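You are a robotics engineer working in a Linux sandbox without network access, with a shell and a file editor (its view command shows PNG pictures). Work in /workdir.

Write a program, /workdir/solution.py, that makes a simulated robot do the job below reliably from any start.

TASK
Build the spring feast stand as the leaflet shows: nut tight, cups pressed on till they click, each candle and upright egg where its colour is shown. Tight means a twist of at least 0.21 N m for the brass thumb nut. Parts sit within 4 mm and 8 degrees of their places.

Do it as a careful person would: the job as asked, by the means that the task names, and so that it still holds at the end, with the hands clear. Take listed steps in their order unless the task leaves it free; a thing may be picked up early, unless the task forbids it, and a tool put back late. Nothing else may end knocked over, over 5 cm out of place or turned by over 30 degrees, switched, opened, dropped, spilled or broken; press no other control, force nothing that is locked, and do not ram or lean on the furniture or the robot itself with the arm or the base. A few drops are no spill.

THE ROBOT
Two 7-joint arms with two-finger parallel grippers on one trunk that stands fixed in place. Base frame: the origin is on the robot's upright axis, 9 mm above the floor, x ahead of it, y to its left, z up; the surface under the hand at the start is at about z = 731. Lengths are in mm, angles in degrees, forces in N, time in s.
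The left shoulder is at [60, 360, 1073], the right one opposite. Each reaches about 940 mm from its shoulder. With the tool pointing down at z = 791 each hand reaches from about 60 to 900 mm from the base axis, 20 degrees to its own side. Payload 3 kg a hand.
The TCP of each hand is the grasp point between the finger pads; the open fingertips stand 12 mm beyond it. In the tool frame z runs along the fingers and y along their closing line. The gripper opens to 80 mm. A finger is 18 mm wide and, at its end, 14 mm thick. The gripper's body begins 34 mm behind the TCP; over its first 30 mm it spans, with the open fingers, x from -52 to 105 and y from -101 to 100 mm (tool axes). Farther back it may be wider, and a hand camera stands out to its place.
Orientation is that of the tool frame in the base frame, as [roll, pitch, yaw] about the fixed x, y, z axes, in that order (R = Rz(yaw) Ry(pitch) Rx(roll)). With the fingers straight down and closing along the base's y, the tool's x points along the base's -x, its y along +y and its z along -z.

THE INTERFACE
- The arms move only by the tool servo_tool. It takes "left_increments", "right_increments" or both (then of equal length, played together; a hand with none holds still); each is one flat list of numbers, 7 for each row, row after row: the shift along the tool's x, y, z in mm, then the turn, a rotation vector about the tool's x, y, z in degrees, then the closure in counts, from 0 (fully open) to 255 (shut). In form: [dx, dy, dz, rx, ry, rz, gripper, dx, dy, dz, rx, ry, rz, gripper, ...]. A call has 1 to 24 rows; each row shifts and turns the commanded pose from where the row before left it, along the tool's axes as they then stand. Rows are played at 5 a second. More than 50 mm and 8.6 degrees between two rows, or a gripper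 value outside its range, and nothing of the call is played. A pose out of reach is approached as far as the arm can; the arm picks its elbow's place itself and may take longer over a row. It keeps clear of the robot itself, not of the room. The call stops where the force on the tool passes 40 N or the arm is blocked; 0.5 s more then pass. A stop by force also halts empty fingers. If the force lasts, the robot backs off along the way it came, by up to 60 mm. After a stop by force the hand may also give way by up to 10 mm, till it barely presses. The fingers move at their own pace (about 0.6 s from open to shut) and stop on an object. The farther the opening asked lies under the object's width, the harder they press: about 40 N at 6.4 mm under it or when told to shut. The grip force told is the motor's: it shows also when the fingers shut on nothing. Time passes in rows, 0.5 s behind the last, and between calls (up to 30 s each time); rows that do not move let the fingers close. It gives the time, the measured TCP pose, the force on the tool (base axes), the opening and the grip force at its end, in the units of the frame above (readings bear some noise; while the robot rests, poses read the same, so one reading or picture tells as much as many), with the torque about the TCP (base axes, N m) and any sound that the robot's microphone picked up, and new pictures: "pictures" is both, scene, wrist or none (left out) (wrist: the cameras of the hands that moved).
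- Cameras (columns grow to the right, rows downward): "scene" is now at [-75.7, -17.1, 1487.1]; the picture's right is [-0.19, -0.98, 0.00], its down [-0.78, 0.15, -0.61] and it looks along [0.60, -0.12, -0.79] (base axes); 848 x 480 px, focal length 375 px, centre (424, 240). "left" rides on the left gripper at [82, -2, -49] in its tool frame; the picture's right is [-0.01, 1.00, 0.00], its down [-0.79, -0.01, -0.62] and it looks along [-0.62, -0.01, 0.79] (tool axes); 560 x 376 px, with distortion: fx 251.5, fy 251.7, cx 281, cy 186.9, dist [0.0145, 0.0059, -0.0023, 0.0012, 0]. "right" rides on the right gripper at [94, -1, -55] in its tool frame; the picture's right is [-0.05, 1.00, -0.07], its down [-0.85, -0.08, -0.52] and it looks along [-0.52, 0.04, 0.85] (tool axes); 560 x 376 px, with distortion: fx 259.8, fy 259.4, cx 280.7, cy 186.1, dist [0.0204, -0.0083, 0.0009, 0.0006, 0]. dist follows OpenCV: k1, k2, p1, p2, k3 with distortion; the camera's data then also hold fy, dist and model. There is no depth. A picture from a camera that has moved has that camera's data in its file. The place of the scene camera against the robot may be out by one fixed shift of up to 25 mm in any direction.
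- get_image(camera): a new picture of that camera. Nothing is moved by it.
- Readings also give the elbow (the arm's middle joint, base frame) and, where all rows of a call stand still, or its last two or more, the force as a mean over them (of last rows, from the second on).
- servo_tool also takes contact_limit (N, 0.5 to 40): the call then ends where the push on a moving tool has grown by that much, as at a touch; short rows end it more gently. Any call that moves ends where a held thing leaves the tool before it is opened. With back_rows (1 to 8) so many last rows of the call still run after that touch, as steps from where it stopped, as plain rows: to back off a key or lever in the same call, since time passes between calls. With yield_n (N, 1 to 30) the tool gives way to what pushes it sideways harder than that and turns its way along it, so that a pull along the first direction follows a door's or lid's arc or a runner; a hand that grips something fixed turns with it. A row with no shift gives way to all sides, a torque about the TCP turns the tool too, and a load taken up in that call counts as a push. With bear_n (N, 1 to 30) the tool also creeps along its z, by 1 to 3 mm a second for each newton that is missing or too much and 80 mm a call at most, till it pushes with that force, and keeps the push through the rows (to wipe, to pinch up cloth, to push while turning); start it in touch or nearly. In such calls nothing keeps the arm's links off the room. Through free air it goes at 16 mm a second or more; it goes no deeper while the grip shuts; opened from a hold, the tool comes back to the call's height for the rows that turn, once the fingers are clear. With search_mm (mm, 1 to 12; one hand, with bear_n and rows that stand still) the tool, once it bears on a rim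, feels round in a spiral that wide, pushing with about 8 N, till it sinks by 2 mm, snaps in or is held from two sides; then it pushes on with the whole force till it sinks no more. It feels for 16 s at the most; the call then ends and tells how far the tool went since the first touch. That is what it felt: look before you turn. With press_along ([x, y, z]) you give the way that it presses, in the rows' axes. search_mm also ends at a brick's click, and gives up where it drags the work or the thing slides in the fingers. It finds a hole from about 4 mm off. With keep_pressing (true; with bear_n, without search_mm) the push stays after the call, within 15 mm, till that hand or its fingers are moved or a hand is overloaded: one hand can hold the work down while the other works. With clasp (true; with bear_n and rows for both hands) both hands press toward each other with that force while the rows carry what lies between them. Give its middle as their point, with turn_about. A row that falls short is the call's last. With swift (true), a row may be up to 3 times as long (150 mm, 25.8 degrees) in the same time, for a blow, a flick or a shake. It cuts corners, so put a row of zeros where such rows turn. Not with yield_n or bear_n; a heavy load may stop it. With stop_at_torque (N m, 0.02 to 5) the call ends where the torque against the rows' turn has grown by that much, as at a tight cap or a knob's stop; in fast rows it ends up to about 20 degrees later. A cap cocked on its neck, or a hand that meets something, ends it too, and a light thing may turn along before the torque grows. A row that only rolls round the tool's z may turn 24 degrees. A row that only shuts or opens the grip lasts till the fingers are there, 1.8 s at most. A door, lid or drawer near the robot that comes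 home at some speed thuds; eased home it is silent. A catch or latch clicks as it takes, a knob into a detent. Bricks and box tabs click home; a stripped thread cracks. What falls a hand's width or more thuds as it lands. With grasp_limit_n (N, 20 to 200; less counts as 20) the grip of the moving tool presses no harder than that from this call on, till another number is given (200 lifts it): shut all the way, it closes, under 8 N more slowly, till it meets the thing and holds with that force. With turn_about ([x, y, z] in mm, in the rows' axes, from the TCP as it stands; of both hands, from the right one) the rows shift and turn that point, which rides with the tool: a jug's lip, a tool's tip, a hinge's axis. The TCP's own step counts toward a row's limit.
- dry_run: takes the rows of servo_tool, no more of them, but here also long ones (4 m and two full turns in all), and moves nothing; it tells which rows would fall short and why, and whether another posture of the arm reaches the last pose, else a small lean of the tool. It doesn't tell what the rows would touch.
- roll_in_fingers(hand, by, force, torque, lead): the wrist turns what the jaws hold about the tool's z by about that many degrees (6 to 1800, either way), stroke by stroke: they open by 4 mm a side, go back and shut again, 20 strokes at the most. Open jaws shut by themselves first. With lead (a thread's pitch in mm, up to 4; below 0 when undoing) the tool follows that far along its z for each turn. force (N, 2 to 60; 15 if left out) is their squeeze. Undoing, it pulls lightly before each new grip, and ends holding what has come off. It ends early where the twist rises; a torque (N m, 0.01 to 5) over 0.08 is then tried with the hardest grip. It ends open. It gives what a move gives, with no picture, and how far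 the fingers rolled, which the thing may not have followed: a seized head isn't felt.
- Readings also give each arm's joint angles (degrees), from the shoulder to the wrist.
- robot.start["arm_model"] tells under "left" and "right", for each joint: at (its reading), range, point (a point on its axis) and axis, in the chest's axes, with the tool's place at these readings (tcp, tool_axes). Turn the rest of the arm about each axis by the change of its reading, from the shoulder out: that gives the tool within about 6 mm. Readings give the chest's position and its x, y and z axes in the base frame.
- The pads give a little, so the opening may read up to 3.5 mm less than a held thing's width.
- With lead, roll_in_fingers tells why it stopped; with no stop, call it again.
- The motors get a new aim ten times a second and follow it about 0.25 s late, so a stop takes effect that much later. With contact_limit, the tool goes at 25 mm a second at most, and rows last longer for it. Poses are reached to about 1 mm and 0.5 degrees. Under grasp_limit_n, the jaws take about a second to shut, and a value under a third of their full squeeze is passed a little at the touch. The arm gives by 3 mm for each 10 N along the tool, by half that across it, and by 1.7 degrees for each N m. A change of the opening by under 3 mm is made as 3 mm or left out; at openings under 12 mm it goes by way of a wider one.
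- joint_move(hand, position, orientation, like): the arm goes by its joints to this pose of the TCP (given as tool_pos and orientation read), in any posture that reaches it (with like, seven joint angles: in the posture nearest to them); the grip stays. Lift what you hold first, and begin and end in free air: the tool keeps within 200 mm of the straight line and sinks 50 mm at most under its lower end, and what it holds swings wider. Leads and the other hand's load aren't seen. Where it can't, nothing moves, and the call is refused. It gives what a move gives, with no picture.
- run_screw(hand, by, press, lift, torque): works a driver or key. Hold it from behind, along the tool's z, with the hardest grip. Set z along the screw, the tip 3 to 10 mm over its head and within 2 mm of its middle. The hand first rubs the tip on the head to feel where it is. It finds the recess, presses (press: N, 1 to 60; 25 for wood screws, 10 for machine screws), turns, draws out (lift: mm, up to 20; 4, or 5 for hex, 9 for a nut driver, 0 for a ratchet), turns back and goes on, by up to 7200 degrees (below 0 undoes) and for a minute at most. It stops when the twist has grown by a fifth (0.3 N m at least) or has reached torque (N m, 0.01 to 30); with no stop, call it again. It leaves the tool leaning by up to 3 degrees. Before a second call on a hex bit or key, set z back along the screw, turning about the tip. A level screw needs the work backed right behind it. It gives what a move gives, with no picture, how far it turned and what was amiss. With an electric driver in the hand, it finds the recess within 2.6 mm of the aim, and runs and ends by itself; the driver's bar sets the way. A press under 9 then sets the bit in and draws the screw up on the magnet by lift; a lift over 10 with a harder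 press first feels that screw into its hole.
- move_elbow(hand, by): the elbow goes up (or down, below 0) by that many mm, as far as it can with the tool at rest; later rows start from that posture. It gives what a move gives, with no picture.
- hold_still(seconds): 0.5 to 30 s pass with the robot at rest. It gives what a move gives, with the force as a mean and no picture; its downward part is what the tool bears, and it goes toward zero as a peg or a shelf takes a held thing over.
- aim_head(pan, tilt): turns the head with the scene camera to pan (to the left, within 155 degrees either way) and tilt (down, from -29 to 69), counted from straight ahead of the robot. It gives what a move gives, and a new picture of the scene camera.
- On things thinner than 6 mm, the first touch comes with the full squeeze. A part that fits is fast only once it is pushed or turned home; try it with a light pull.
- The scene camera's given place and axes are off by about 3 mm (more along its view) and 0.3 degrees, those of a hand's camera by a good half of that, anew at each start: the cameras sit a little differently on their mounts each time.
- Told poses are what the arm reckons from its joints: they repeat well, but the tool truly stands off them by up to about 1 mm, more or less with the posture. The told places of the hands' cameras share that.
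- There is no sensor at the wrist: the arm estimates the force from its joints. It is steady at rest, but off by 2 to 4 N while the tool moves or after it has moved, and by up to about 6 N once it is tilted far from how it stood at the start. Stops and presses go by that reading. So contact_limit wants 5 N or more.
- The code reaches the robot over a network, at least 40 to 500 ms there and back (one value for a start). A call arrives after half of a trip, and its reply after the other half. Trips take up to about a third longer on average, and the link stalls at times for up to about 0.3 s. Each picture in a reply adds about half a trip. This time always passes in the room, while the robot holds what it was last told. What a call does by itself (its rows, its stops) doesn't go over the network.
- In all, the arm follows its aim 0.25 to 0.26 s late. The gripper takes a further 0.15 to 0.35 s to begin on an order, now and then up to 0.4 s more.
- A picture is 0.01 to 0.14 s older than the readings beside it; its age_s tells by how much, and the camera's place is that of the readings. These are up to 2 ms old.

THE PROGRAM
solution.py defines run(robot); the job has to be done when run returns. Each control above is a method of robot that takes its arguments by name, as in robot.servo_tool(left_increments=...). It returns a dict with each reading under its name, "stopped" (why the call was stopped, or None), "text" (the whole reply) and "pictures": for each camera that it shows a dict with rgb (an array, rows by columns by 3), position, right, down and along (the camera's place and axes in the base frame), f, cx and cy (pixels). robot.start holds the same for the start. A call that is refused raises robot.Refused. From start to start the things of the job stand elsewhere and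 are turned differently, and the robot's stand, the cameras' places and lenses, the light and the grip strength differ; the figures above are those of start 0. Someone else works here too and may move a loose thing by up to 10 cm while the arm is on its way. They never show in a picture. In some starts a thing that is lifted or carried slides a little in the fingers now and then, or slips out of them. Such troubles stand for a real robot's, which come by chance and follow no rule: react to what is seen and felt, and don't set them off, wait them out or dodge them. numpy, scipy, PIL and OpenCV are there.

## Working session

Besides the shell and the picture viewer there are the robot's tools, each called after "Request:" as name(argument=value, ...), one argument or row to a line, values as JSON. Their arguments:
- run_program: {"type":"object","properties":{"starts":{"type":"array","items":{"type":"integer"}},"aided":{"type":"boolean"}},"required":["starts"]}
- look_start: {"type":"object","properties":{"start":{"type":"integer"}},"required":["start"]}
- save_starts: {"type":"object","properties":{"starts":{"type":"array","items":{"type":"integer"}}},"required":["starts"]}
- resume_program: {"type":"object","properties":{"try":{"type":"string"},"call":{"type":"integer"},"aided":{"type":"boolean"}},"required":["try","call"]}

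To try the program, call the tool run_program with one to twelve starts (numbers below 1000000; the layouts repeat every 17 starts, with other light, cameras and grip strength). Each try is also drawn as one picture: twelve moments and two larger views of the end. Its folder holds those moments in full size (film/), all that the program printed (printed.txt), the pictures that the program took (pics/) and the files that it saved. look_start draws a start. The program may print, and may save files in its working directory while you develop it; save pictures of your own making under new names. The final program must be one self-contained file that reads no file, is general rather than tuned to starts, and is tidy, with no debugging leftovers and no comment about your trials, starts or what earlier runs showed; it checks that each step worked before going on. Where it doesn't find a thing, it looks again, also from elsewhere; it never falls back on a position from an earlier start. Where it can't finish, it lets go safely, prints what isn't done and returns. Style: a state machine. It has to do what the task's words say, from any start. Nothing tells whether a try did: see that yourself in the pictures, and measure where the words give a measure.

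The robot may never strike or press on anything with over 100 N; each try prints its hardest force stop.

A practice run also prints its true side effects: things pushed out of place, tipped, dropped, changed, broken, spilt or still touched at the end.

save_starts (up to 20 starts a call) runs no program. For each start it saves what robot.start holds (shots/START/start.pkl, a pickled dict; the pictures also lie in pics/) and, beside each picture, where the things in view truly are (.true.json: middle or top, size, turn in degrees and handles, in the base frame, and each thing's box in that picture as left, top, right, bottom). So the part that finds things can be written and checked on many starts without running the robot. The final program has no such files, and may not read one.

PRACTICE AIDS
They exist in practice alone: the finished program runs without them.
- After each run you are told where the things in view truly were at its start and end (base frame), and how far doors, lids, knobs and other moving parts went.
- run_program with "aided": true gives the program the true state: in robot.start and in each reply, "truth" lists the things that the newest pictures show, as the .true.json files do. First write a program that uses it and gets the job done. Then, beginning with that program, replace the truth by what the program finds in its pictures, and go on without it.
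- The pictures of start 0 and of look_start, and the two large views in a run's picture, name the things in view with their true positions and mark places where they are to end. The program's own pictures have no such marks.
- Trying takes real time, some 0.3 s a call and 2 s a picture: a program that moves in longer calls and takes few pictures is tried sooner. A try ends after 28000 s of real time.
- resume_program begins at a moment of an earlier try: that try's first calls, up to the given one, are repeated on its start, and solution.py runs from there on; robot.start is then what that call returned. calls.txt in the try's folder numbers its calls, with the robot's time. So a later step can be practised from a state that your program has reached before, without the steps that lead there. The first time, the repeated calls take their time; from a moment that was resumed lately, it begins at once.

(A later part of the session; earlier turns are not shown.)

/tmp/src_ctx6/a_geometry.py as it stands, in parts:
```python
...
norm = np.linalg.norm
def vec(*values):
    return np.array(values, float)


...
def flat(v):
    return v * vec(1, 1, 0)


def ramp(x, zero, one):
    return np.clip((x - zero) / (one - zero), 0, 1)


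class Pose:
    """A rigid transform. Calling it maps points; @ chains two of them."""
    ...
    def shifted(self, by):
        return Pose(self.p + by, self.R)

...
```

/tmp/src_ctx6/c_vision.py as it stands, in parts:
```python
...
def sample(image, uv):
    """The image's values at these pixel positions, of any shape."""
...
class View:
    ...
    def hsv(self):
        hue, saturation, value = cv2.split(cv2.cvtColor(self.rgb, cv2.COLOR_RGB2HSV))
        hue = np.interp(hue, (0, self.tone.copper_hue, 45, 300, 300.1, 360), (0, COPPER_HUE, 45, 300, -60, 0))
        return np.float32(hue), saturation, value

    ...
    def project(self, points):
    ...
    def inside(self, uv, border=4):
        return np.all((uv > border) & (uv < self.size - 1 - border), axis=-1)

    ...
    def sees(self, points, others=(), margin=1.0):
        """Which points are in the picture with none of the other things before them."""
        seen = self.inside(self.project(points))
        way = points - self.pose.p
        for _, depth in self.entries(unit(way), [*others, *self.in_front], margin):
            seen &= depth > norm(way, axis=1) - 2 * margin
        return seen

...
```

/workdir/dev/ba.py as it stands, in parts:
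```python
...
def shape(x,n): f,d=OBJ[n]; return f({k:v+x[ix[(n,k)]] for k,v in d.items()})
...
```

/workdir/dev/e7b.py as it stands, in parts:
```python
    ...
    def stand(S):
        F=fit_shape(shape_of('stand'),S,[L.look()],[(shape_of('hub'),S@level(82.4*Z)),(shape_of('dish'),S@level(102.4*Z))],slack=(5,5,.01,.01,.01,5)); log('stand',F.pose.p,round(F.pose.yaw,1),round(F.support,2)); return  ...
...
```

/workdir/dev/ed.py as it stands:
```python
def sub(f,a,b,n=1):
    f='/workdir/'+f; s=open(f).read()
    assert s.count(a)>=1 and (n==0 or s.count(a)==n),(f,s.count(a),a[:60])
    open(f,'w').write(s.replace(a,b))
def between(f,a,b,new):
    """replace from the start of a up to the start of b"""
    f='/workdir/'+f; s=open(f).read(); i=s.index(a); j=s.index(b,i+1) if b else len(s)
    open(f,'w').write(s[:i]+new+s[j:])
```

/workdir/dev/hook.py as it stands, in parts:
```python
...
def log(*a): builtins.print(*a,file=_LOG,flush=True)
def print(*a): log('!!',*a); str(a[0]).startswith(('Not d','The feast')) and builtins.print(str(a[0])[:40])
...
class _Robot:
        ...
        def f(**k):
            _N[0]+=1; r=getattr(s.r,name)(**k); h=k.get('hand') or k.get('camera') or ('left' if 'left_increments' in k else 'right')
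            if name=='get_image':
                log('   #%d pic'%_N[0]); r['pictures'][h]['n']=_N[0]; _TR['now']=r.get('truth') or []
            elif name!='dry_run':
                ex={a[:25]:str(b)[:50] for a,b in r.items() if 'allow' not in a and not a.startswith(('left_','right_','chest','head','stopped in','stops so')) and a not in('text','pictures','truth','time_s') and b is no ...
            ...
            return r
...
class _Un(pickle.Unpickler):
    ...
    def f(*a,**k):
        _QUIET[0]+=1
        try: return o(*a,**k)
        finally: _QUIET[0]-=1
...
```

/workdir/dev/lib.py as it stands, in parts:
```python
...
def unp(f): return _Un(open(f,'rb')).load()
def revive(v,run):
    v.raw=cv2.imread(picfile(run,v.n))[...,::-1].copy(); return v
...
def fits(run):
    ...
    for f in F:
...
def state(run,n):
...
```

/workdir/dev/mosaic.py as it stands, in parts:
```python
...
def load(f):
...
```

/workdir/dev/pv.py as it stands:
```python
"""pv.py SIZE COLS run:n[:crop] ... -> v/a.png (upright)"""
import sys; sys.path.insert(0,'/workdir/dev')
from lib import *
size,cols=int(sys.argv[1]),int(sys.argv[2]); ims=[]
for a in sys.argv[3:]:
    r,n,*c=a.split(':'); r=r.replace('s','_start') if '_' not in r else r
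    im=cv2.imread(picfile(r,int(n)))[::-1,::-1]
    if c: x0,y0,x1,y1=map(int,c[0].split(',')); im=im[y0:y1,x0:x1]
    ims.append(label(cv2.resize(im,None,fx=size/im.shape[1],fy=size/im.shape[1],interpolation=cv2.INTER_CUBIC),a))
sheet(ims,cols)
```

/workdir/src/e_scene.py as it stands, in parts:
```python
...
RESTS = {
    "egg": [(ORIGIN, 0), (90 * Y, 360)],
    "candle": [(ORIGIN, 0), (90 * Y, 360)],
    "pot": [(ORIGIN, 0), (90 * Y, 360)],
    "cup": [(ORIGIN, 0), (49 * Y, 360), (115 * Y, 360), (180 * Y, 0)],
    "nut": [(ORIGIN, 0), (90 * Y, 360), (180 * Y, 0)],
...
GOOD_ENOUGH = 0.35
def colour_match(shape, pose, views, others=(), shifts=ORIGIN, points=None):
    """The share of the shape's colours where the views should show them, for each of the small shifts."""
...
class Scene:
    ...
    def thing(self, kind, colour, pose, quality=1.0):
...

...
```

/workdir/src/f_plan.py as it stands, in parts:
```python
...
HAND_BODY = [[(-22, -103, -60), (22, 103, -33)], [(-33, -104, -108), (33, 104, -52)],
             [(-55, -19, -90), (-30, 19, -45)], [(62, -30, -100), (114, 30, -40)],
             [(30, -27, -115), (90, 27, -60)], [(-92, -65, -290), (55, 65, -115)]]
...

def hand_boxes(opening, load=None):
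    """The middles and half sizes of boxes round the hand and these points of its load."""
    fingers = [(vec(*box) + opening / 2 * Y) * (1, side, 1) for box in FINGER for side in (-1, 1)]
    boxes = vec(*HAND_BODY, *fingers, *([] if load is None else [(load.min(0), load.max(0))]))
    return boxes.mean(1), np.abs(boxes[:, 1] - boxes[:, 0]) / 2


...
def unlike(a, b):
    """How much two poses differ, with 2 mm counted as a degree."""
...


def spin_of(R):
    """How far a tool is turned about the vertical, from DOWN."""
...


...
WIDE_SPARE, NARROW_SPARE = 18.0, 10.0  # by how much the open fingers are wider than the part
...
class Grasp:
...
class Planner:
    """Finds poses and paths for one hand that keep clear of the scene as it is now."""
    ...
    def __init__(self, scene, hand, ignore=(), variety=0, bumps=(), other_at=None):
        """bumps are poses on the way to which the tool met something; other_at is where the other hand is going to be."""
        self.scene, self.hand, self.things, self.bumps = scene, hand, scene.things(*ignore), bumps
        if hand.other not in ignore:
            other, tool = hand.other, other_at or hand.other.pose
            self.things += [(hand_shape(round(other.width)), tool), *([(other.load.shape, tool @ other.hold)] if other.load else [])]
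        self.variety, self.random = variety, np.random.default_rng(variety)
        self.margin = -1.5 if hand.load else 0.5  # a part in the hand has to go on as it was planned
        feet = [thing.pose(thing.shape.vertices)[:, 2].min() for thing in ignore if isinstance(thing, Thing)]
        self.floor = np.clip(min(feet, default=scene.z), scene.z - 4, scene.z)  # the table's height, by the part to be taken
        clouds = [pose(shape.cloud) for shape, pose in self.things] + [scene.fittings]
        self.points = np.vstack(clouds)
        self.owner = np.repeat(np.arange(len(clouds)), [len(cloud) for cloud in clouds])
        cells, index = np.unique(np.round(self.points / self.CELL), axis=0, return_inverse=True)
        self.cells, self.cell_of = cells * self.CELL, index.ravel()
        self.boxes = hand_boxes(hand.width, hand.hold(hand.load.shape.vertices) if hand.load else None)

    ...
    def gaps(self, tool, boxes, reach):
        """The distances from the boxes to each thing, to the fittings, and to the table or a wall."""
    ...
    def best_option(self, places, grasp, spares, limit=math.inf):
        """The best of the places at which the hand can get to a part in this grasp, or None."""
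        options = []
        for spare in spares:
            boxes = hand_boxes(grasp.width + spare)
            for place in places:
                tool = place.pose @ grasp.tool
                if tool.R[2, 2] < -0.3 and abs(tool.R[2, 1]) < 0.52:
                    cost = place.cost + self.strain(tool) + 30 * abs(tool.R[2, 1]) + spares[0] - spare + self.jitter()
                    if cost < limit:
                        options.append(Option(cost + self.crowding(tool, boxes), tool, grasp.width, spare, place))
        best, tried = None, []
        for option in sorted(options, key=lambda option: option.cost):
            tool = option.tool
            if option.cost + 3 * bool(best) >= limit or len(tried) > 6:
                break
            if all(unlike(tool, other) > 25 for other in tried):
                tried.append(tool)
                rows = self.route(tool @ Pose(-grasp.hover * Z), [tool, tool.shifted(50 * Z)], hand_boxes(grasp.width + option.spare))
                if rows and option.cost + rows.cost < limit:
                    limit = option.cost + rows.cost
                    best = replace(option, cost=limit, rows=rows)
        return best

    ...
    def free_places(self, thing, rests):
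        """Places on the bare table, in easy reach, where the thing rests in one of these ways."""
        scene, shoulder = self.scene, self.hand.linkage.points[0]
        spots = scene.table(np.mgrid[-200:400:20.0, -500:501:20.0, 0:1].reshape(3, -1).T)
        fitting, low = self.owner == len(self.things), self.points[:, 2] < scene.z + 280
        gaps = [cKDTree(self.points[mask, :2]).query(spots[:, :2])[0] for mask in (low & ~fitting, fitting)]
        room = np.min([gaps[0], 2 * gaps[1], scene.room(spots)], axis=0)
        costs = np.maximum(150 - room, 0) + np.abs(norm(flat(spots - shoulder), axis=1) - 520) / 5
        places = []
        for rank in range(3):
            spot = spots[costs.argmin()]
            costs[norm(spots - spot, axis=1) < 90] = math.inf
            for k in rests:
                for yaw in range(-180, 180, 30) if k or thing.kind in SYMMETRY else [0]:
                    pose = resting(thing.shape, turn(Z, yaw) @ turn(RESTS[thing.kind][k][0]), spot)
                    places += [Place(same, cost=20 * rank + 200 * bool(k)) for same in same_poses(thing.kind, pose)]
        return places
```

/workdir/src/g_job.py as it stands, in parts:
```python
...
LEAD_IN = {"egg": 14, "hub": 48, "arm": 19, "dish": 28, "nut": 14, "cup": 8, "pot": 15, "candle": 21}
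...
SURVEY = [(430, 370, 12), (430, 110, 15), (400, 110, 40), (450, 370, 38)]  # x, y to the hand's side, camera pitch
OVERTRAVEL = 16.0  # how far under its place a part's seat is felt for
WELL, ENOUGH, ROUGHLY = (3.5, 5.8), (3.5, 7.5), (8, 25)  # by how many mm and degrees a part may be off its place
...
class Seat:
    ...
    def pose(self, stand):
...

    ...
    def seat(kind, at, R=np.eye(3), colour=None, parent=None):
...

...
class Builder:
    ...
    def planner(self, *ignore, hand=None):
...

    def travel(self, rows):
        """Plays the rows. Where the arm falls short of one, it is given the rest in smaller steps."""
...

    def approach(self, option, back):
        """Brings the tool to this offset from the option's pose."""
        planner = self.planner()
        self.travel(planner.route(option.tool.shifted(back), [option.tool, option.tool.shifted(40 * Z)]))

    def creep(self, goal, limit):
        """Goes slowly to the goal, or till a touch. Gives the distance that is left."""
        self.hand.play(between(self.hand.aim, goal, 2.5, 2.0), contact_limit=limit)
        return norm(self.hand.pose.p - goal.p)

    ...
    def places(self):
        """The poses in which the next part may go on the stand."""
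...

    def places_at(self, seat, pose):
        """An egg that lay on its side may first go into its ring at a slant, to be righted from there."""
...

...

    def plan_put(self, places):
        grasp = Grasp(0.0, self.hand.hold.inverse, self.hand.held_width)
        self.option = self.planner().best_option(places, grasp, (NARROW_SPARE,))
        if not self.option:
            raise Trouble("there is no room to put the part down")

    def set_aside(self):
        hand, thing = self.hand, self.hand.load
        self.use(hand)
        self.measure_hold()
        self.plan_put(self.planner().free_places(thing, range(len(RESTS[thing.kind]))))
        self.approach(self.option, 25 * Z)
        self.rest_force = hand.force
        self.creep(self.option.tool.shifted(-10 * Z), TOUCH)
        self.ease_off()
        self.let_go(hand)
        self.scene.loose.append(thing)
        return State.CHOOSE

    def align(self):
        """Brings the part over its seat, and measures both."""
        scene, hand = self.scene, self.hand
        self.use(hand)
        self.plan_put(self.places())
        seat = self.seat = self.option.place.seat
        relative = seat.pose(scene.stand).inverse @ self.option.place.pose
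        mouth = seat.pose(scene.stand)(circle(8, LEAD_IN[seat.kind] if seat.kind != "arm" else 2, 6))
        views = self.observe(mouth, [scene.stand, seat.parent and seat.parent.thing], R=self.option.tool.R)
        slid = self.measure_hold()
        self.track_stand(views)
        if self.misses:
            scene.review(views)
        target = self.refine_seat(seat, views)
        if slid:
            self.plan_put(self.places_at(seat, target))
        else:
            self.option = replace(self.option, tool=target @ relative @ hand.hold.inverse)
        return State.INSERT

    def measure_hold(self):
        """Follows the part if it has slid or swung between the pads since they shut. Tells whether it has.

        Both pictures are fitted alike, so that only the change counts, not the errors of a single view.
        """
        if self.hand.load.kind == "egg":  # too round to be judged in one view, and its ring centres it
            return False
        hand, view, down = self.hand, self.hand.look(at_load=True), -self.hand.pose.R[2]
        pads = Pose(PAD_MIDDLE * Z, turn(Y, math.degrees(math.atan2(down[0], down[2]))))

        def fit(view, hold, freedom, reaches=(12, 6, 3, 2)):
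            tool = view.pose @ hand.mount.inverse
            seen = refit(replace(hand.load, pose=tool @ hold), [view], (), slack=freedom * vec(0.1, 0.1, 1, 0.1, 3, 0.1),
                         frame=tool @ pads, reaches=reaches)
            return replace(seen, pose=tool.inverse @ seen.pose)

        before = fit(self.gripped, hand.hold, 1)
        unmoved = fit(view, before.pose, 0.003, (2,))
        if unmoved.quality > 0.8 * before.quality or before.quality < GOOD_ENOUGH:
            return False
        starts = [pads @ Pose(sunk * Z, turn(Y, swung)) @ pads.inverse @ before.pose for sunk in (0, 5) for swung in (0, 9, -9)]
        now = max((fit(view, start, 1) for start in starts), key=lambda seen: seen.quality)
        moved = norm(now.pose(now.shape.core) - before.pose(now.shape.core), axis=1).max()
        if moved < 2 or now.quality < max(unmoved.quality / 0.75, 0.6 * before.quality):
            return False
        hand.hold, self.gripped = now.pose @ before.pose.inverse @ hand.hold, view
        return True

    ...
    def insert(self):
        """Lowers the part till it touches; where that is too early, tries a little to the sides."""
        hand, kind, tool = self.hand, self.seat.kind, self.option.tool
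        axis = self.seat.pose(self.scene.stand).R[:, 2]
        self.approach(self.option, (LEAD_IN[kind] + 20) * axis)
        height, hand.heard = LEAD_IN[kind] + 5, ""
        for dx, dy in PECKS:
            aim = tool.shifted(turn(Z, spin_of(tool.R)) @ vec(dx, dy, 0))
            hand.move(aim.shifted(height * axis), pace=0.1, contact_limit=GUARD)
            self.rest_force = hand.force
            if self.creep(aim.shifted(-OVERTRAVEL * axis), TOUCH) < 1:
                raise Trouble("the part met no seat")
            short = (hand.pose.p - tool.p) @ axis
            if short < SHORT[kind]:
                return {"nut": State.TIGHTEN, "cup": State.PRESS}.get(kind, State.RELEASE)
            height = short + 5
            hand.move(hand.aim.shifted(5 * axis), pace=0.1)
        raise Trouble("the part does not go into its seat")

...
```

```bash
cd /workdir && grep -v '^   #' runs/032_start73/log.txt | awk '/^LOCATE hub/{f=1} f' | head -42 | cut -c1-170
```

```text
LOCATE hub #130 t516
PLAN hub #135 t527
  = hub (504.1 417.6 760.4) tilt 0.0 q 0.83 err(0.1 -0.4 -0.6) tilt 0/0 dyaw -0 | ALIGN cost 26 lean 0 spin 91
PICK hub #135 t527
  fit19 r38 [138] d (-0.0 -0.4 -0.0) rot (0.1 0.1 -0.0) sup 0.79 len 728
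!! pick (hub): the part is not where it was
RECOVER hub #138 t533
CHOOSE hub #140 t536
LOCATE hub #140 t536
PLAN hub #144 t545
  = hub (504.7 417.9 760.4) tilt 0.0 q 0.74 err(0.7 -0.1 -0.6) tilt 0/0 dyaw -0 | ALIGN cost 27 lean 0 spin 91
PICK hub #144 t545
  fit20 r38 [147] d (-0.5 -0.1 0.0) rot (0.3 0.0 -0.0) sup 0.74 len 729
!! pick (hub): the part is not where it was
RECOVER hub #147 t550
CHOOSE hub #149 t554
LOCATE hub #149 t554
PLAN hub #153 t559
  = hub (504.2 417.6 760.8) tilt 0.0 q 0.86 err(0.2 -0.4 -0.2) tilt 0/0 dyaw -0 | ALIGN cost 30 lean 0 spin 91
PICK hub #153 t560
  fit21 r38 [156] d (0.1 -0.5 -0.0) rot (0.1 -0.0 -0.0) sup 0.81 len 729
ALIGN hub #160 t574
  hold hub ref 159 q 0.26 0.18 prior err(-0.0 -0.2 -6.6) tilt 0/0 dyaw 0
  fit22 r139 [162, 164] d (0.5 0.3 -0.0) rot (0.0 -0.0 0.4) sup 0.67 len 3677
  fit23 r31 [162, 164] d (-0.1 0.1 -0.0) rot (-0.0 -0.0 -0.0) sup 0.78 len 413
INSERT hub #165 t593
!! insert (hub): the part does not go into its seat
RECOVER hub #223 t736
ALIGN hub #225 t748
  hold hub ref 159 q 0.26 0.19 prior err(0.2 -0.1 -11.7) tilt 0/0 dyaw -0
  fit24 r139 [227, 229] d (0.0 -0.9 -0.0) rot (0.0 -0.0 -0.3) sup 0.65 len 3834
  fit25 r31 [227, 229] d (0.3 -0.1 -0.0) rot (0.0 0.0 0.0) sup 0.72 len 435
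INSERT hub #230 t763
!! insert (hub): the part does not go into its seat
RECOVER hub #288 t903
SET_ASIDE hub #289 t909
  hold hub ref 159 q 0.26 0.13 prior err(-0.5 -0.3 -10.7) tilt 0/0 dyaw -0
!! set_aside (hub): there is no room to put the part down
RECOVER hub #290 t910
SET_ASIDE hub #291 t916
  hold hub ref 159 q 0.26 0.20 prior err(-0.6 -0.3 -10.6) tilt 0/0 dyaw -0
!! set_aside (hub): there is no room to put the part down
```

```bash
cd /workdir && n=$(grep -n -m1 'set_aside (arm)' runs/032_start46/log.txt | cut -d: -f1); head -$((n+8)) runs/032_start46/log.txt | tail -38 | cut -c1-150
```

```text
   #229 l servo 16 contac=6.5 (606.7 -12.8 849.8) F(1 -2 1) M 0.09 w 4.0 j3 12 j7 34 {'stopped': 'stopped in row 11 (left hand): the force on the to'}
RELEASE arm #229 t733
   #230 l servo 1 (606.7 -12.7 849.8) F(1 -2 0) M 0.09 w 14.0 j3 12 j7 34 
   #231 l servo 6 (606.4 -12.8 889.7) F(-0 -1 -2) M 0.11 w 14.0 j3 13 j7 33 
VERIFY arm #231 t736
   #232 pic
  fit46 r135 [232] d (-0.1 0.2 0.0) rot (-0.0 0.0 -0.1) sup 0.75 len 1784
  sight arm fit47 True q0.98 off (0.3 -0.0 0.0) ideal (0.3 -0.0 0.0) tilt 1.4 err(-0.4 0.6 0.1) tilt 1/2 dyaw -0
CHOOSE arm #232 t737
LOCATE arm #232 t737
   #233 l servo 13 (850.5 360.8 868.2) F(1 -2 -0) M 0.27 w 14.0 j3 5 j7 4 
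   #234 pic
   #235 l servo 10 (801.2 336.4 866.9) F(1 -1 -2) M 0.11 w 14.0 j3 -20 j7 71 
   #236 pic
PLAN arm #236 t743
  = arm (838.3 299.1 747.7) tilt 6.9 q 0.78 err(-1.7 0.1 0.7) tilt 7/6 dyaw 0 | SET_ASIDE cost 84 lean 39 spin 156
PICK arm #236 t745
   #237 l servo 1 (801.3 336.7 866.8) F(1 -1 -2) M 0.1 w 35.2 j3 -20 j7 71 
   #238 l servo 24 (835.0 332.8 860.3) F(-0 -2 -0) M 0.21 w 35.2 j3 0 j7 101 
   #239 l servo 2 (835.7 332.1 805.9) F(-1 -1 -1) M 0.36 w 35.2 j3 3 j7 96 
   #240 pic
  fit48 r46 [240] d (0.8 -0.1 0.0) rot (-1.1 -0.3 0.4) sup 0.82 len 233
   #241 l servo 24 contac=9.0 (868.0 312.7 760.0) F(-0 -3 -2) M 0.38 w 35.2 j3 1 j7 102 
   #242 l servo 1 grasp_=200 (868.0 312.6 760.1) F(-0 -2 -2) M 0.37 w 16.0 j3 1 j7 102 
   #243 pic
   #244 l servo 8 (868.0 312.5 809.6) F(-1 -3 -2) M 0.38 w 16.0 j3 -1 j7 105 
SET_ASIDE arm #244 t761
   #245 pic
  hold arm ref 243 q 0.58 0.77 prior err(0.2 0.1 -1.6) tilt 7/7 dyaw 1
!! set_aside (arm): no free way for the hand
RECOVER arm #245 t762
   #246 l servo 14 contac=18.0 (868.4 312.7 844.3) F(0 -1 -4) M 0.3 w 16.0 j3 -3 j7 108 
   #247 l servo 24 (526.6 400.6 1038.0) F(-2 0 0) M 0.18 w 16.0 j3 -7 j7 14 
   #248 l servo 4 (479.9 412.8 1064.8) F(-1 -2 -2) M -0.04 w 16.0 j3 -9 j7 -4 
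SET_ASIDE arm #248 t777
   #249 pic
  hold arm ref 243 q 1.00 0.99 prior err(1.3 0.7 -1.1) tilt 45/44 dyaw 1
!! set_aside (arm): no free way for the hand
```

```bash
cd /workdir && python3 dev/pv.py 400 3 032s73:138 032s73:156 032s73:159 032s73:165 032s73:230 032s73:290; grep -A8 '^PICK hub #153' runs/032_start73/log.txt | cut -c1-150; sed -n 1,200p src/d_robot.py | grep -n -A22 'def look'
```

```text
PICK hub #153 t560
   #154 l servo 1 (477.0 483.8 868.3) F(-1 1 4) M -0.01 w 70.0 j3 -9 j7 42 
   #155 l servo 8 (504.7 417.7 799.1) F(0 2 2) M 0.09 w 70.0 j3 -5 j7 79 
   #156 pic
  fit21 r38 [156] d (0.1 -0.5 -0.0) rot (0.1 -0.0 -0.0) sup 0.81 len 729
   #157 l servo 13 contac=9.0 (505.0 417.7 767.6) F(-1 1 2) M 0.09 w 70.0 j3 -4 j7 78 
   #158 l servo 1 grasp_=40 (505.1 417.5 767.6) F(2 1 2) M 0.09 w 51.8 j3 -4 j7 78 
   #159 pic
   #160 l servo 8 (504.2 417.7 817.0) F(-0 2 0) M -0.18 w 51.8 j3 -6 j7 80 
169:    def look(self, at_load=False):
170-        return self.view(self.picture(), at_load=at_load)
171-
172-    def calibrate(self, pictures):
173-        """Finds the camera's colour cast, and its true place from the edges of the open black pads."""
174-        self.tone = measure_tone([View(picture, camera_pose(picture)) for picture in pictures])
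175-        edges = [([8.75, side * 49.5, z], side * Y) for side in (-1, 1) for z in range(-3, 9)]
176-        edges += [([8.75, side * y, 10], Z) for side in (-1, 1) for y in np.arange(41.5, 48, 0.5)]
177-        points, outward = (np.array(column, float) for column in zip(*edges))
178-        mean = {**pictures[0], "rgb": np.mean([p["rgb"] for p in pictures], axis=0, dtype=np.float32)}
179-        for reach in (24, 12, 6, 3, 2):
180-            view = View(mean, self.mount)
181-            uv = view.project(points)
182-            along = unit(view.project(points + np.cross(X, outward)) - uv)
183-            normals = along[:, ::-1] * (-1, 1)
184-            offsets = np.arange(-reach - 3, reach + 3.1, 0.5)
185-            profile = sample(view.rgb, uv[:, None] + offsets[:, None] * normals[:, None]).mean(2)
186-            profile = profile ** GAMMA if reach < 5 else -1 / (profile + 10)
187-            rise = np.maximum(profile[:, 2:] - profile[:, :-2], 0)
188-            rise = np.maximum(rise - 0.7 * rise.max(1, keepdims=True), 0) + 1e-9
189-            found = rise @ offsets[1:-1] / rise.sum(1)
190-            slope = np.column_stack([np.sum((view.project(points - axis) - uv) * normals, 1) for axis in (X, Y, Z)])
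191-            shift = least_squares(lambda d: slope @ d - found, np.zeros(3), loss="soft_l1", f_scale=0.2).x
```

View /workdir/v/a.png

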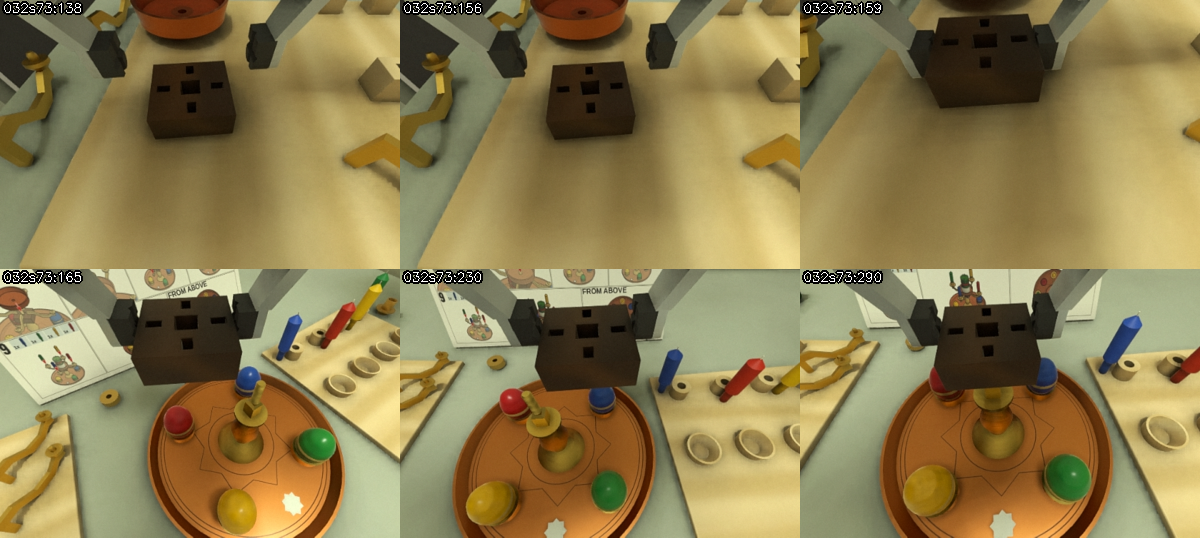

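```bash
cd /workdir && sed -n 1,75p src/c_vision.py; grep -n -A28 '^def colour_match' src/*.py | cut -d- -f3- | cut -c1-150
```

```text
# ---------------------------------------------------------------- vision

# Soft limits of each colour: hue and saturation, each as (out, in, in, out).
PALETTE = {
    "brass": ((24, 30, 58, 68), (0.3, 0.42, 2, 3)),
    "yellow": ((29, 35, 56, 66), (0.62, 0.78, 2, 3)),
    "red": ((-30, -18, 11, 16), (0.45, 0.6, 2, 3)),
    "green": ((68, 85, 160, 180), (0.28, 0.42, 2, 3)),
    "blue": ((190, 205, 245, 265), (0.3, 0.45, 2, 3)),
    "copper": ((5, 11, 27, 32), (0.4, 0.52, 2, 3)),
    "walnut": ((-15, -2, 24, 32), (0.1, 0.2, 0.5, 0.62)),
    "wood": ((18, 26, 50, 60), (0.12, 0.22, 0.5, 0.62)),
    "white": ((-99, -98, 398, 399), (-2, -1, 0.18, 0.33)),
}
COPPER_HUE = 21.0
TINTS = {"brass": (170, 120, 45), "yellow": (170, 130, 15), "red": (150, 30, 25), "green": (35, 120, 45),
         "blue": (30, 60, 150), "copper": (170, 80, 50)}
GAMMA, SHADE = 1.6, 0.7


def sample(image, uv):
    """The image's values at these pixel positions, of any shape."""
    shape = uv.shape[:-1]
    uv = np.nan_to_num(uv.reshape(-1, 2)).clip(-9, 9999).astype(np.float32)
    count = len(uv)
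    grid = np.pad(uv, ((0, 256 - count % 256), (0, 0))).reshape(-1, 256, 2)
    values = cv2.remap(image, grid, None, cv2.INTER_LINEAR, borderMode=cv2.BORDER_REPLICATE)
    return values.reshape((-1,) + image.shape[2:])[:count].reshape(shape + image.shape[2:])


def camera_pose(picture):
    u, _, vt = np.linalg.svd(np.column_stack([picture["right"], picture["down"], picture["along"]]))
    return Pose(picture["position"], u @ vt)


@dataclass
class Tone:
    """A camera's colour correction: channel gains, and the hue in which it shows the tray."""
    gain: tuple = (1.0, 1.0, 1.0)
    copper_hue: float = COPPER_HUE


class View:
    """A picture with its camera. in_front holds the (shape, pose) of the fingers and of their load."""

    def __init__(self, picture, pose, tone=Tone(), in_front=()):
        self.raw, self.pose, self.tone, self.in_front = np.asarray(picture["rgb"]), pose, tone, list(in_front)
        self.focal = vec(picture["f"], picture.get("fy", picture["f"]))
        self.middle = vec(picture["cx"], picture["cy"]) - 0.5
        self.distortion = np.asarray(picture.get("dist", np.zeros(5)), float)
        self.size = vec(*self.raw.shape[1::-1])
        self.maps = {}

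    @cached_property
    def rgb(self):
        return cv2.GaussianBlur(self.raw * np.float32(self.tone.gain), (0, 0), 0.7)

    @cached_property
    def hsv(self):
        hue, saturation, value = cv2.split(cv2.cvtColor(self.rgb, cv2.COLOR_RGB2HSV))
        hue = np.interp(hue, (0, self.tone.copper_hue, 45, 300, 300.1, 360), (0, COPPER_HUE, 45, 300, -60, 0))
        return np.float32(hue), saturation, value

    @cached_property
    def darkness(self):
        value = self.hsv[2] + 10
        return 1 - value / cv2.morphologyEx(value, cv2.MORPH_CLOSE, np.ones((11, 11)))

    @cached_property
    def covered(self):
        return self.silhouette(self.in_front)

    def likeness(self, colour):
        """For each pixel, from 0 to 1, how well it matches the colour."""
        if colour not in self.maps:
src/e_scene.py:172:def colour_match(shape, pose, views, others=(), shifts=ORIGIN, points=None):
    """The share of the shape's colours where the views should show them, for each of the small shifts."""
    core, total, count = pose(shape.core[:points]), 0, 0
    for view in views:
        uv = view.project(shifts[..., None, :] + core)
        seen = view.sees(core, [*others, *((part, pose) for part in shape.pale_parts)]) & view.inside(uv)
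        total += np.sum(seen * np.max([sample(view.likeness(c), uv) for c in shape.colours], axis=0), axis=-1)
        count += np.sum(seen, axis=-1)
    return total / np.maximum(count, 10)


def best_views(views, point, radius, others, most=4):
    """The views that show the most of a ball."""
    ball = point + np.vstack([circle(radius, 0, 8), circle(radius / 2, radius / 2, 4)])
    worth = [view.sees(ball, others).mean() ** 2 * view.zoom(point) for view in views]
    return [views[k] for k in np.argsort(worth)[::-1][:most] if worth[k] > max(0.3 * max(worth), 0.05)]


def refit(thing, views, others, **options):
    """The thing as fitted anew to the views, judged by its edges and its colour."""
    fit = fit_shape(thing.shape, thing.pose, views, others, **options)
    match = colour_match(thing.shape, fit.pose, views, others)
    quality = fit.support * float(ramp(match, 0.1, 0.65) * ramp(fit.length, 20, 60))
    return replace(thing, pose=fit.pose, quality=quality, evidence=quality ** 2 * fit.length)


def resting(shape, R, foot):
    """The pose in which the shape, turned by R, stands over this point."""
    return Pose(foot - flat(R @ shape.centre) - (shape.vertices @ R[2]).min() * Z, R)
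```

```bash
cd /workdir && sed -n 75,96p src/c_vision.py; tail -12 dev/lib.py; grep -n '^ALIKE' -A3 src/*.py; cat > /tmp/c1.py <<'E'
import sys; sys.path.insert(0,'/workdir/dev')
from lib import *
import re
# HSV statistics of each kind in the pre-pick views, over the runs
import collections
R=collections.defaultdict(list)
for d in sorted(glob.glob('runs/028_*')+glob.glob('runs/030_*')+glob.glob('runs/032_*')):
    run=d[5:]; L=open(d+'/log.txt').read(); F=unp(d+'/fits.pkl')
    for m in re.finditer(r'^PICK ([a-z ]+) #.*\n(?:   #.*\n)+  fit(\d+) ',L,re.M):
        name,k=m.group(1),int(m.group(2)); shape,pose,views,others,a,kw,f=F[k]
        if f.support<0.5: continue
        v=revive(views[0],run); core=f.pose(shape.core); uv=v.project(core); seen=v.sees(core,[*others,*((p,f.pose) for p in shape.pale_parts)])&v.inside(uv)
        if seen.sum()<8: continue
        H=[np.median(sample(c,uv[seen])) for c in v.hsv]
        R[name].append((float(colour_match(shape,f.pose,[v],others)),run[9:],*H,np.median(v.hsv[2]),k))
        v.__dict__=dict((a,b) for a,b in v.__dict__.items() if a not in('raw','rgb','hsv'))
for name,r in R.items():
    r.sort(); print(name,len(r),'med %.2f'%np.median([x[0] for x in r]),' | '.join('%.2f s%s h%.0f s%.2f v%.0f/%.0f'%x[:6] for x in r[:7 if name=='hub' else 3]))
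E
python3 /tmp/c1.py
```

```text
        if colour not in self.maps:
            hue, saturation, value = self.hsv
            match = ramp(value, 10, 22) * (ramp(value, 145, 120) if colour == "walnut" else 1)
            if colour == "brass":  # it has the hue of the boards, and has to stand out from them
                behind = cv2.morphologyEx(cv2.blur(saturation, (3, 3))[::3, ::3], cv2.MORPH_OPEN,
                                          cv2.getStructuringElement(cv2.MORPH_ELLIPSE, (11, 11)))
                behind = cv2.resize(cv2.dilate(behind, np.ones((5, 5))), saturation.shape[::-1])
                saturation = saturation - 0.5 * np.minimum(behind, 0.42)
            for channel, (a, b, c, d) in zip((hue, saturation), PALETTE[colour]):
                match = match * ramp(channel, a, b) * ramp(channel, d, c)
            self.maps[colour] = np.float32(match)
        return self.maps[colour]

    def project(self, points):
        q = self.pose.local(points)
        depth = np.maximum(q[..., 2], 1.0)
        x, y = q[..., 0] / depth, q[..., 1] / depth
        k1, k2, p1, p2, k3 = self.distortion
        r2 = np.minimum(x * x + y * y, 3.0)
        radial = 1 + r2 * (k1 + r2 * (k2 + r2 * k3))
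        skew = 2 * (p1 * y.clip(-2, 2) + p2 * x.clip(-2, 2))
        return np.stack([x * (radial + skew) + p2 * r2, y * (radial + skew) + p1 * r2], -1) * self.focal + self.middle
    col=cv2.applyColorMap(np.uint8(np.clip((P[:,2]-scene.z)*2,0,255))[:,None],cv2.COLORMAP_JET)[:,0]
    for Q,C in [(P,col)]+[(e,np.zeros((len(e),3),int)) for e in extra]:
        for p,q in zip(Q,C): cv2.circle(im,(int(size/2-(p[1]-c[1])*k),int(size/2-(p[0]-c[0])*k)),1,[int(x) for x in q],-1)
    return im
def handview(run,n,B,width=None):
    """view with the fingers masked"""
    import re
    run=run.replace('s','_start') if '_' not in run else run
    f=picfile(run,n); p=picture(f); h=[h for h in B.hands if h.name in f][0]
    if width is None:
        width=[float(w) for k,w in re.findall(r'#(\d+) %s \w+ .* w ([-\d.]+)'%h.name[0],open(f'/workdir/runs/{run}/log.txt').read()) if int(k)<n][-1]
    tool=camera_pose(p)@h.told_mount.inverse; v=View(p,tool@h.mount,h.tone,[(fingers_shape(round(width)),tool)]); v.n=n; return v
src/e_scene.py:167:ALIKE = {"brass": ("brass", "yellow"), "red": ("red", "copper"), "copper": ("copper", "red", "brass"),
src/e_scene.py-168-         "walnut": ("walnut", "copper", "red", "brass"), "green": ("green",), "blue": ("blue",)}
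src/e_scene.py-169-GOOD_ENOUGH = 0.35
src/e_scene.py-170-
red egg 36 med 0.91 0.46 s47 h13 s0.81 v109/130 | 0.52 s59 h13 s0.81 v91/122 | 0.56 s36 h13 s0.79 v72/114
yellow egg 26 med 0.95 0.86 s50 h40 s0.84 v146/123 | 0.91 s36 h50 s0.88 v118/127 | 0.91 s41 h41 s0.82 v145/158
green egg 29 med 0.96 0.87 s65 h124 s0.56 v65/127 | 0.91 s48 h124 s0.55 v83/130 | 0.92 s47 h124 s0.54 v78/155
blue egg 25 med 0.94 0.80 s65 h229 s0.60 v84/129 | 0.83 s60 h223 s0.60 v78/105 | 0.87 s45 h225 s0.65 v81/111
hub 27 med 0.71 0.16 s73 h21 s0.67 v37/122 | 0.23 s73 h21 s0.65 v42/137 | 0.28 s73 h21 s0.63 v45/143 | 0.30 s51 h29 s0.47 v44/99 | 0.39 s52 h27 s0.52 v43/111 | 0.53 s38 h23 s0.54 v47/102 | 0.58 s34 h23 s0.51 v39/97
arm 112 med 0.98 0.41 s41 h37 s0.47 v179/143 | 0.61 s22 h36 s0.53 v132/86 | 0.68 s44 h35 s0.62 v125/139
dish 22 med 1.00 0.97 s62 h12 s0.66 v165/126 | 0.98 s51 h20 s0.68 v139/121 | 0.99 s41 h17 s0.70 v152/116
nut 36 med 0.92 0.55 s33 h31 s0.67 v191/163 | 0.64 s33 h33 s0.68 v173/149 | 0.65 s45 h42 s0.58 v136/131
cup 90 med 0.93 0.60 s37 h29 s0.77 v89/104 | 0.68 s62 h30 s0.68 v105/95 | 0.68 s37 h30 s0.77 v81/107
pot 16 med 0.98 0.86 s53 h94 s0.73 v64/128 | 0.94 s47 h97 s0.67 v65/119 | 0.96 s37 h103 s0.64 v68/133
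blue candle 16 med 0.92 0.77 s49 h223 s0.54 v65/131 | 0.84 s51 h224 s0.61 v67/127 | 0.87 s44 h228 s0.57 v82/132
green candle 16 med 0.98 0.82 s49 h111 s0.56 v64/135 | 0.87 s59 h117 s0.58 v66/131 | 0.90 s37 h120 s0.57 v70/154
yellow candle 21 med 0.99 0.83 s65 h42 s0.90 v90/124 | 0.83 s53 h39 s0.83 v117/122 | 0.91 s51 h43 s0.79 v124/142
red candle 16 med 0.99 0.69 s47 h12 s0.81 v109/150 | 0.80 s34 h12 s0.89 v83/142 | 0.89 s44 h10 s0.80 v86/131
```

```bash
cd /workdir && cat > /tmp/p2.py <<'E'
import sys; sys.path.insert(0,'/workdir/dev')
from t11 import *
for r,n in (('032s73',290),('032s46',249)):
    B=state(r,n); h=B.hand; t=h.load; print(B.file[-22:],t,B.troubles,h.pose.p,h.joints,'hold',h.hold.p,h.hold.tilt)
    P=B.planner(); places=P.free_places(t,range(len(RESTS[t.kind]))); g=Grasp(0.0,h.hold.inverse,h.held_width)
    print({tuple(np.round(p.pose(t.shape.centre)[:2])) for p in places})
    _r=Planner.route; _f=Planner.follow
    def route(s,goal,then=(),boxes=None):
        x=_r(s,goal,then,boxes); print('  route',goal.p,'spin %.0f lean %.0f'%(spin_of(goal.R),180-goal.tilt),x and len(x), 'gaps',s.gaps(goal,boxes or s.boxes,12)[-2:]); return x
    Planner.route=route
    o=P.best_option(places,g,(NARROW_SPARE,)); print(o and o.cost)
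    if o: P.route(o.tool.shifted(25*Z),[o.tool,o.tool.shifted(40*Z)])
    else:
        b=hand_boxes(g.width+10)
        for p in places[:2]: print(P.gaps(p.pose@g.tool,b,12)[-4:],P.margin,P.floor,B.scene.z)
    Planner.route=_r
E
python3 /tmp/p2.py 2>&1 | cut -c1-200 | head -40; grep -B7 -m1 'align (red egg)' runs/032_start73/log.txt | cut -c1-150;  grep -B6 -m1 'align (arm)' runs/032_start50/log.txt | cut -c1-150
```

```text
/state0290_recover.pkl hub 5 [534.3 102.7 894.5] [ 16.3  14.2  12.1 129.4  -4.8  36.7  31.6] hold [-0.13  0.   16.96] 180.0
{(np.float64(414.0), np.float64(281.0)), (np.float64(775.0), np.float64(-263.0)), (np.float64(764.0), np.float64(-363.0))}
  route [ 774.77 -263.36  800.36] spin -60 lean 0 None gaps [12.   44.96]
  route [ 774.9  -263.36  800.36] spin -120 lean 0 None gaps [12.   44.96]
  route [ 774.84 -263.34  800.36] spin -90 lean 0 None gaps [12.   44.96]
  route [ 774.95 -263.41  800.36] spin -150 lean 0 None gaps [12.   44.96]
  route [ 774.9  -263.59  800.36] spin 120 lean 0 None gaps [12.   44.96]
  route [ 774.72 -263.41  800.36] spin -30 lean 0 None gaps [12.   44.96]
  route [ 774.77 -263.59  800.36] spin 60 lean 0 None gaps [12.   44.96]
None
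[12.   12.   12.    4.96] -1.5 743.398638549753 743.398638549753
[12.   12.   12.    4.96] -1.5 743.398638549753 743.398638549753
/state0249_recover.pkl arm 2 [ 479.9  412.8 1064.8] [  2.  -21.1  -8.6 141.6  -3.8  59.7  -4. ] hold [-44.82  52.78 -22.06] 135.0
{(np.float64(735.0), np.float64(481.0)), (np.float64(836.0), np.float64(465.0)), (np.float64(780.0), np.float64(383.0))}
  route [709.88 468.12 790.83] spin -73 lean 41 19 gaps [12.   39.68]
7.077482835823282
  route [705.21 493.91 785.61] spin -73 lean 41 None gaps [12.   -3.97]
   #36 pic
  fit3 r27 [36] d (0.0 0.3 -0.0) rot (-0.1 -0.3 -0.5) sup 0.81 len 306
   #37 r servo 22 contac=9.0 (369.3 -360.4 768.5) F(-1 -0 2) M 0.03 w 57.0 j3 -14 j7 5 
   #38 r servo 1 grasp_=35 (369.0 -360.5 768.6) F(-1 -0 2) M 0.03 w 38.5 j3 -14 j7 6 
   #39 pic
   #40 r servo 8 (368.7 -359.8 818.8) F(-2 -0 0) M -0.04 w 38.5 j3 -22 j7 21 
ALIGN red egg #40 t268
!! align (red egg): there is no room to put the part down
  fit44 r45 [314] d (0.9 -0.9 -0.0) rot (-0.7 0.3 0.1) sup 0.91 len 435
   #315 l servo 12 contac=9.0 (574.5 482.3 765.0) F(0 -1 2) M 0.24 w 14.1 j3 -27 j7 101 
   #316 l servo 1 grasp_=200 (574.6 482.4 765.0) F(0 -0 2) M 0.24 w 3.6 j3 -27 j7 101 
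   #317 pic
   #318 l servo 8 (574.5 482.3 814.3) F(0 0 -2) M 0.13 w 3.6 j3 -34 j7 108 
ALIGN arm #318 t897
!! align (arm): there is no room to put the part down
```

```bash
cd /workdir && cat > /tmp/e.py <<'E'
import sys; sys.path.insert(0,'/workdir/dev')
from ed import *
f='src/f_plan.py'
sub(f,'''    boxes = vec(*HAND_BODY, *fingers, *([] if load is None else [(load.min(0), load.max(0))]))
''','''    _, cell = np.unique(load // 35, axis=0, return_inverse=True)
    chunks = [load[cell.ravel() == k] for k in np.unique(cell)]
    boxes = vec(*HAND_BODY, *fingers, *((chunk.min(0), chunk.max(0)) for chunk in chunks))
''')
sub(f,'def hand_boxes(opening, load=None):','def hand_boxes(opening, load=np.zeros((0, 3))):')
sub(f,'''hand_boxes(hand.width, hand.hold(hand.load.shape.vertices) if hand.load else None)''','''hand_boxes(hand.width, hand.hold(hand.load.shape.cloud)) if hand.load else hand_boxes(hand.width)''')
between(f,'''            if option.cost + 3 * bool(best) >= limit or len(tried) > 6:''','''                if rows and option.cost + rows.cost < limit:''','''            if option.cost + 3 * bool(best) >= limit:
                break
            if all(unlike(tool, other) > 25 for other in tried) and sum(norm(tool.p - other.p) < 65 for other in tried) < 7:
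                tried.append(tool)
                if self.hand.load:  # it is lowered straight down
                    rows = self.route(tool.shifted(grasp.hover * Z), [tool, tool @ Pose(-40 * Z)])
                else:
                    boxes = hand_boxes(grasp.width + option.spare)
                    rows = self.route(tool @ Pose(-grasp.hover * Z), [tool, tool.shifted(50 * Z)], boxes)
''')
sub(f,'''        costs = np.maximum(150 - room, 0) + np.abs(norm(flat(spots - shoulder), axis=1) - 520) / 5
''','''        across = np.maximum(self.hand.side * (scene.stand.pose.p - spots)[:, 1], 0)
        costs = np.maximum(150 - room, 0) + np.abs(norm(flat(spots - shoulder), axis=1) - 520) / 5 + across / 2
''')
f='src/g_job.py'
between(f,'''    def approach(self''','''    def creep(self''','')
sub(f,'''    def plan_put(self, places):
        grasp = Grasp(0.0, self.hand.hold.inverse, self.hand.held_width)
''','''    def plan_put(self, places, hover):
        grasp = Grasp(0.0, self.hand.hold.inverse, self.hand.held_width, hover)
''')
sub(f,'''range(len(RESTS[thing.kind]))))
        self.approach(self.option, 25 * Z)
''','''range(len(RESTS[thing.kind]))), 30)
        self.travel(self.option.rows)
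''')
sub(f,"self.plan_put(self.places())","self.plan_put(self.places(), LEAD_IN[self.seat.kind] + HOVER)")
sub(f,"self.plan_put(self.places_at(seat, target))","self.plan_put(self.places_at(seat, target), LEAD_IN[seat.kind] + HOVER)")
sub(f,"self.approach(self.option, (LEAD_IN[kind] + 20) * axis)","self.travel(self.planner().route(tool.shifted((LEAD_IN[kind] + HOVER) * axis), [tool]))")
sub(f,"OVERTRAVEL = 16.0  # how far under its place a part's seat is felt for","HOVER, OVERTRAVEL = 20.0, 16.0  # how far before a first touch a part slows down, and how far under its place it may go")
sub(f,"before.quality < GOOD_ENOUGH:\n            return False","before.quality < 0.2:\n            return False")
sub(f,"for sunk in (0, 5) for swung","for sunk in (0, 5, 10) for swung")
f='src/c_vision.py'
sub(f,'''            match = ramp(value, 10, 22) * (ramp(value, 145, 120) if colour == "walnut" else 1)
''','''            match = ramp(value, 10, 22)
            if colour == "walnut":  # its colour gets deeper in the shade
                match, saturation = match * ramp(value, 145, 120), saturation * (1 - 0.25 * ramp(value, 70, 50))
''')
sub(f,'"walnut": ((-15, -2, 24, 32)','"walnut": ((-15, -2, 26, 33)')
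E
python3 /tmp/e.py; grep -n 'approach' src/*.py; grep '^  twist' runs/032_start60/log.txt | tr '\n' ' '; n=$(grep -n -m1 'come off' runs/032_start60/log.txt | cut -d: -f1); head -$n runs/032_start60/log.txt | awk '/^TIGHTEN/{f=1} f' | grep 'bear_n=12\|grasp_\|twist\|roll' | cut -c4-100 | tail -32
```

```text
  twist top 867.60 over seat 4.28    twist top 865.70 over seat 2.38    twist top 864.00 over seat 0.68    twist top 862.80 over seat -0.52    twist top 862.60 over seat -0.72    twist top 862.60 over seat -0.72  wist top 865.70 over seat 2.38 
#406 l servo 1 grasp_=200 (540.7 -143.8 868.3) F(-0 -1 -0) M -0.02 w 25.2 j3 12 j7 15 
#407 l servo 24 bear_n=12.0 (541.4 -144.5 866.2) F(-0 2 11) M 0.03 w 25.0 j3 45 j7 -168 
#413 l servo 1 grasp_=200 (540.7 -143.6 867.3) F(-1 -2 1) M 0.02 w 24.7 j3 11 j7 16 
#414 l servo 24 bear_n=12.0 (542.1 -144.6 866.2) F(1 -1 12) M -0.02 w 24.7 j3 45 j7 -168 
#420 l servo 1 grasp_=200 (540.4 -144.0 866.5) F(-2 1 0) M 0.04 w 25.2 j3 10 j7 16 
#421 l servo 24 bear_n=12.0 (541.9 -144.7 864.7) F(1 1 12) M 0.05 w 25.2 j3 44 j7 -167 
wist top 864.00 over seat 0.68 
#434 l servo 1 grasp_=200 (540.7 -143.9 865.1) F(-1 1 1) M 0.07 w 25.0 j3 10 j7 16 
#435 l servo 24 bear_n=12.0 (541.1 -144.0 863.0) F(-4 6 11) M -0.02 w 24.7 j3 44 j7 -167 
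#442 l servo 1 grasp_=200 (540.7 -144.1 865.2) F(0 0 -0) M -0.06 w 25.0 j3 10 j7 16 
#443 l servo 24 bear_n=12.0 (541.6 -144.7 863.2) F(1 -1 10) M 0.0 w 24.8 j3 44 j7 -167 
#449 l servo 1 grasp_=200 (540.4 -143.4 865.7) F(-2 -1 1) M -0.1 w 25.2 j3 10 j7 16 
#450 l servo 24 bear_n=12.0 (541.1 -143.3 862.2) F(-2 2 11) M -0.09 w 24.7 j3 44 j7 -167 
wist top 862.80 over seat -0.52 
#463 l servo 1 grasp_=200 (541.1 -143.9 864.7) F(-1 -0 1) M 0.1 w 25.0 j3 10 j7 16 
#464 l servo 24 bear_n=12.0 (541.9 -144.7 861.5) F(0 -2 12) M 0.21 w 24.8 j3 44 j7 -167 
#470 l servo 1 grasp_=200 (540.8 -143.5 864.8) F(-0 -0 -1) M -0.09 w 25.2 j3 10 j7 16 
#471 l servo 24 bear_n=12.0 (541.5 -144.0 861.5) F(-2 3 12) M 0.31 w 25.3 j3 44 j7 -167 
#477 l servo 1 grasp_=200 (540.8 -144.0 864.9) F(-1 2 -2) M -0.09 w 24.8 j3 10 j7 16 
#478 l servo 24 bear_n=12.0 (542.5 -145.9 861.6) F(4 -3 11) M 0.28 w 24.8 j3 44 j7 -166 
wist top 862.60 over seat -0.72 
#491 l servo 1 grasp_=200 (540.8 -144.1 864.9) F(-1 0 0) M -0.22 w 25.2 j3 10 j7 16 
#492 l roll_ 0 by=10 force=30 torque=0.26 lead=1.25 (540.9 -144.0 864.9) F(-1 -0 0) M 0.02 w 38.9
#496 l servo 1 grasp_=200 (541.0 -143.4 864.8) F(-1 -2 -1) M -0.03 w 24.7 j3 -4 j7 86 
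#497 l servo 24 bear_n=12.0 (541.5 -143.4 861.4) F(-2 2 12) M 0.19 w 25.3 j3 32 j7 -95 
#503 l servo 1 grasp_=200 (540.9 -144.4 865.2) F(1 -4 0) M -0.01 w 25.0 j3 -1 j7 77 
#504 l servo 24 bear_n=12.0 (542.9 -143.1 862.4) F(0 4 12) M 0.07 w 24.7 j3 35 j7 -105 
#511 l servo 1 grasp_=200 (540.6 -144.0 864.9) F(-0 -1 -1) M 0.08 w 25.0 j3 -1 j7 77 
#512 l servo 24 bear_n=12.0 (542.2 -144.6 861.5) F(-0 1 0) M -0.14 w 0.0 j3 28 j7 -66 {'stopped':
wist top 862.60 over seat -0.72 
#524 l servo 1 grasp_=200 (543.2 -147.1 874.6) F(3 -4 14) M 0.11 w 0.0 j3 -1 j7 81 
```

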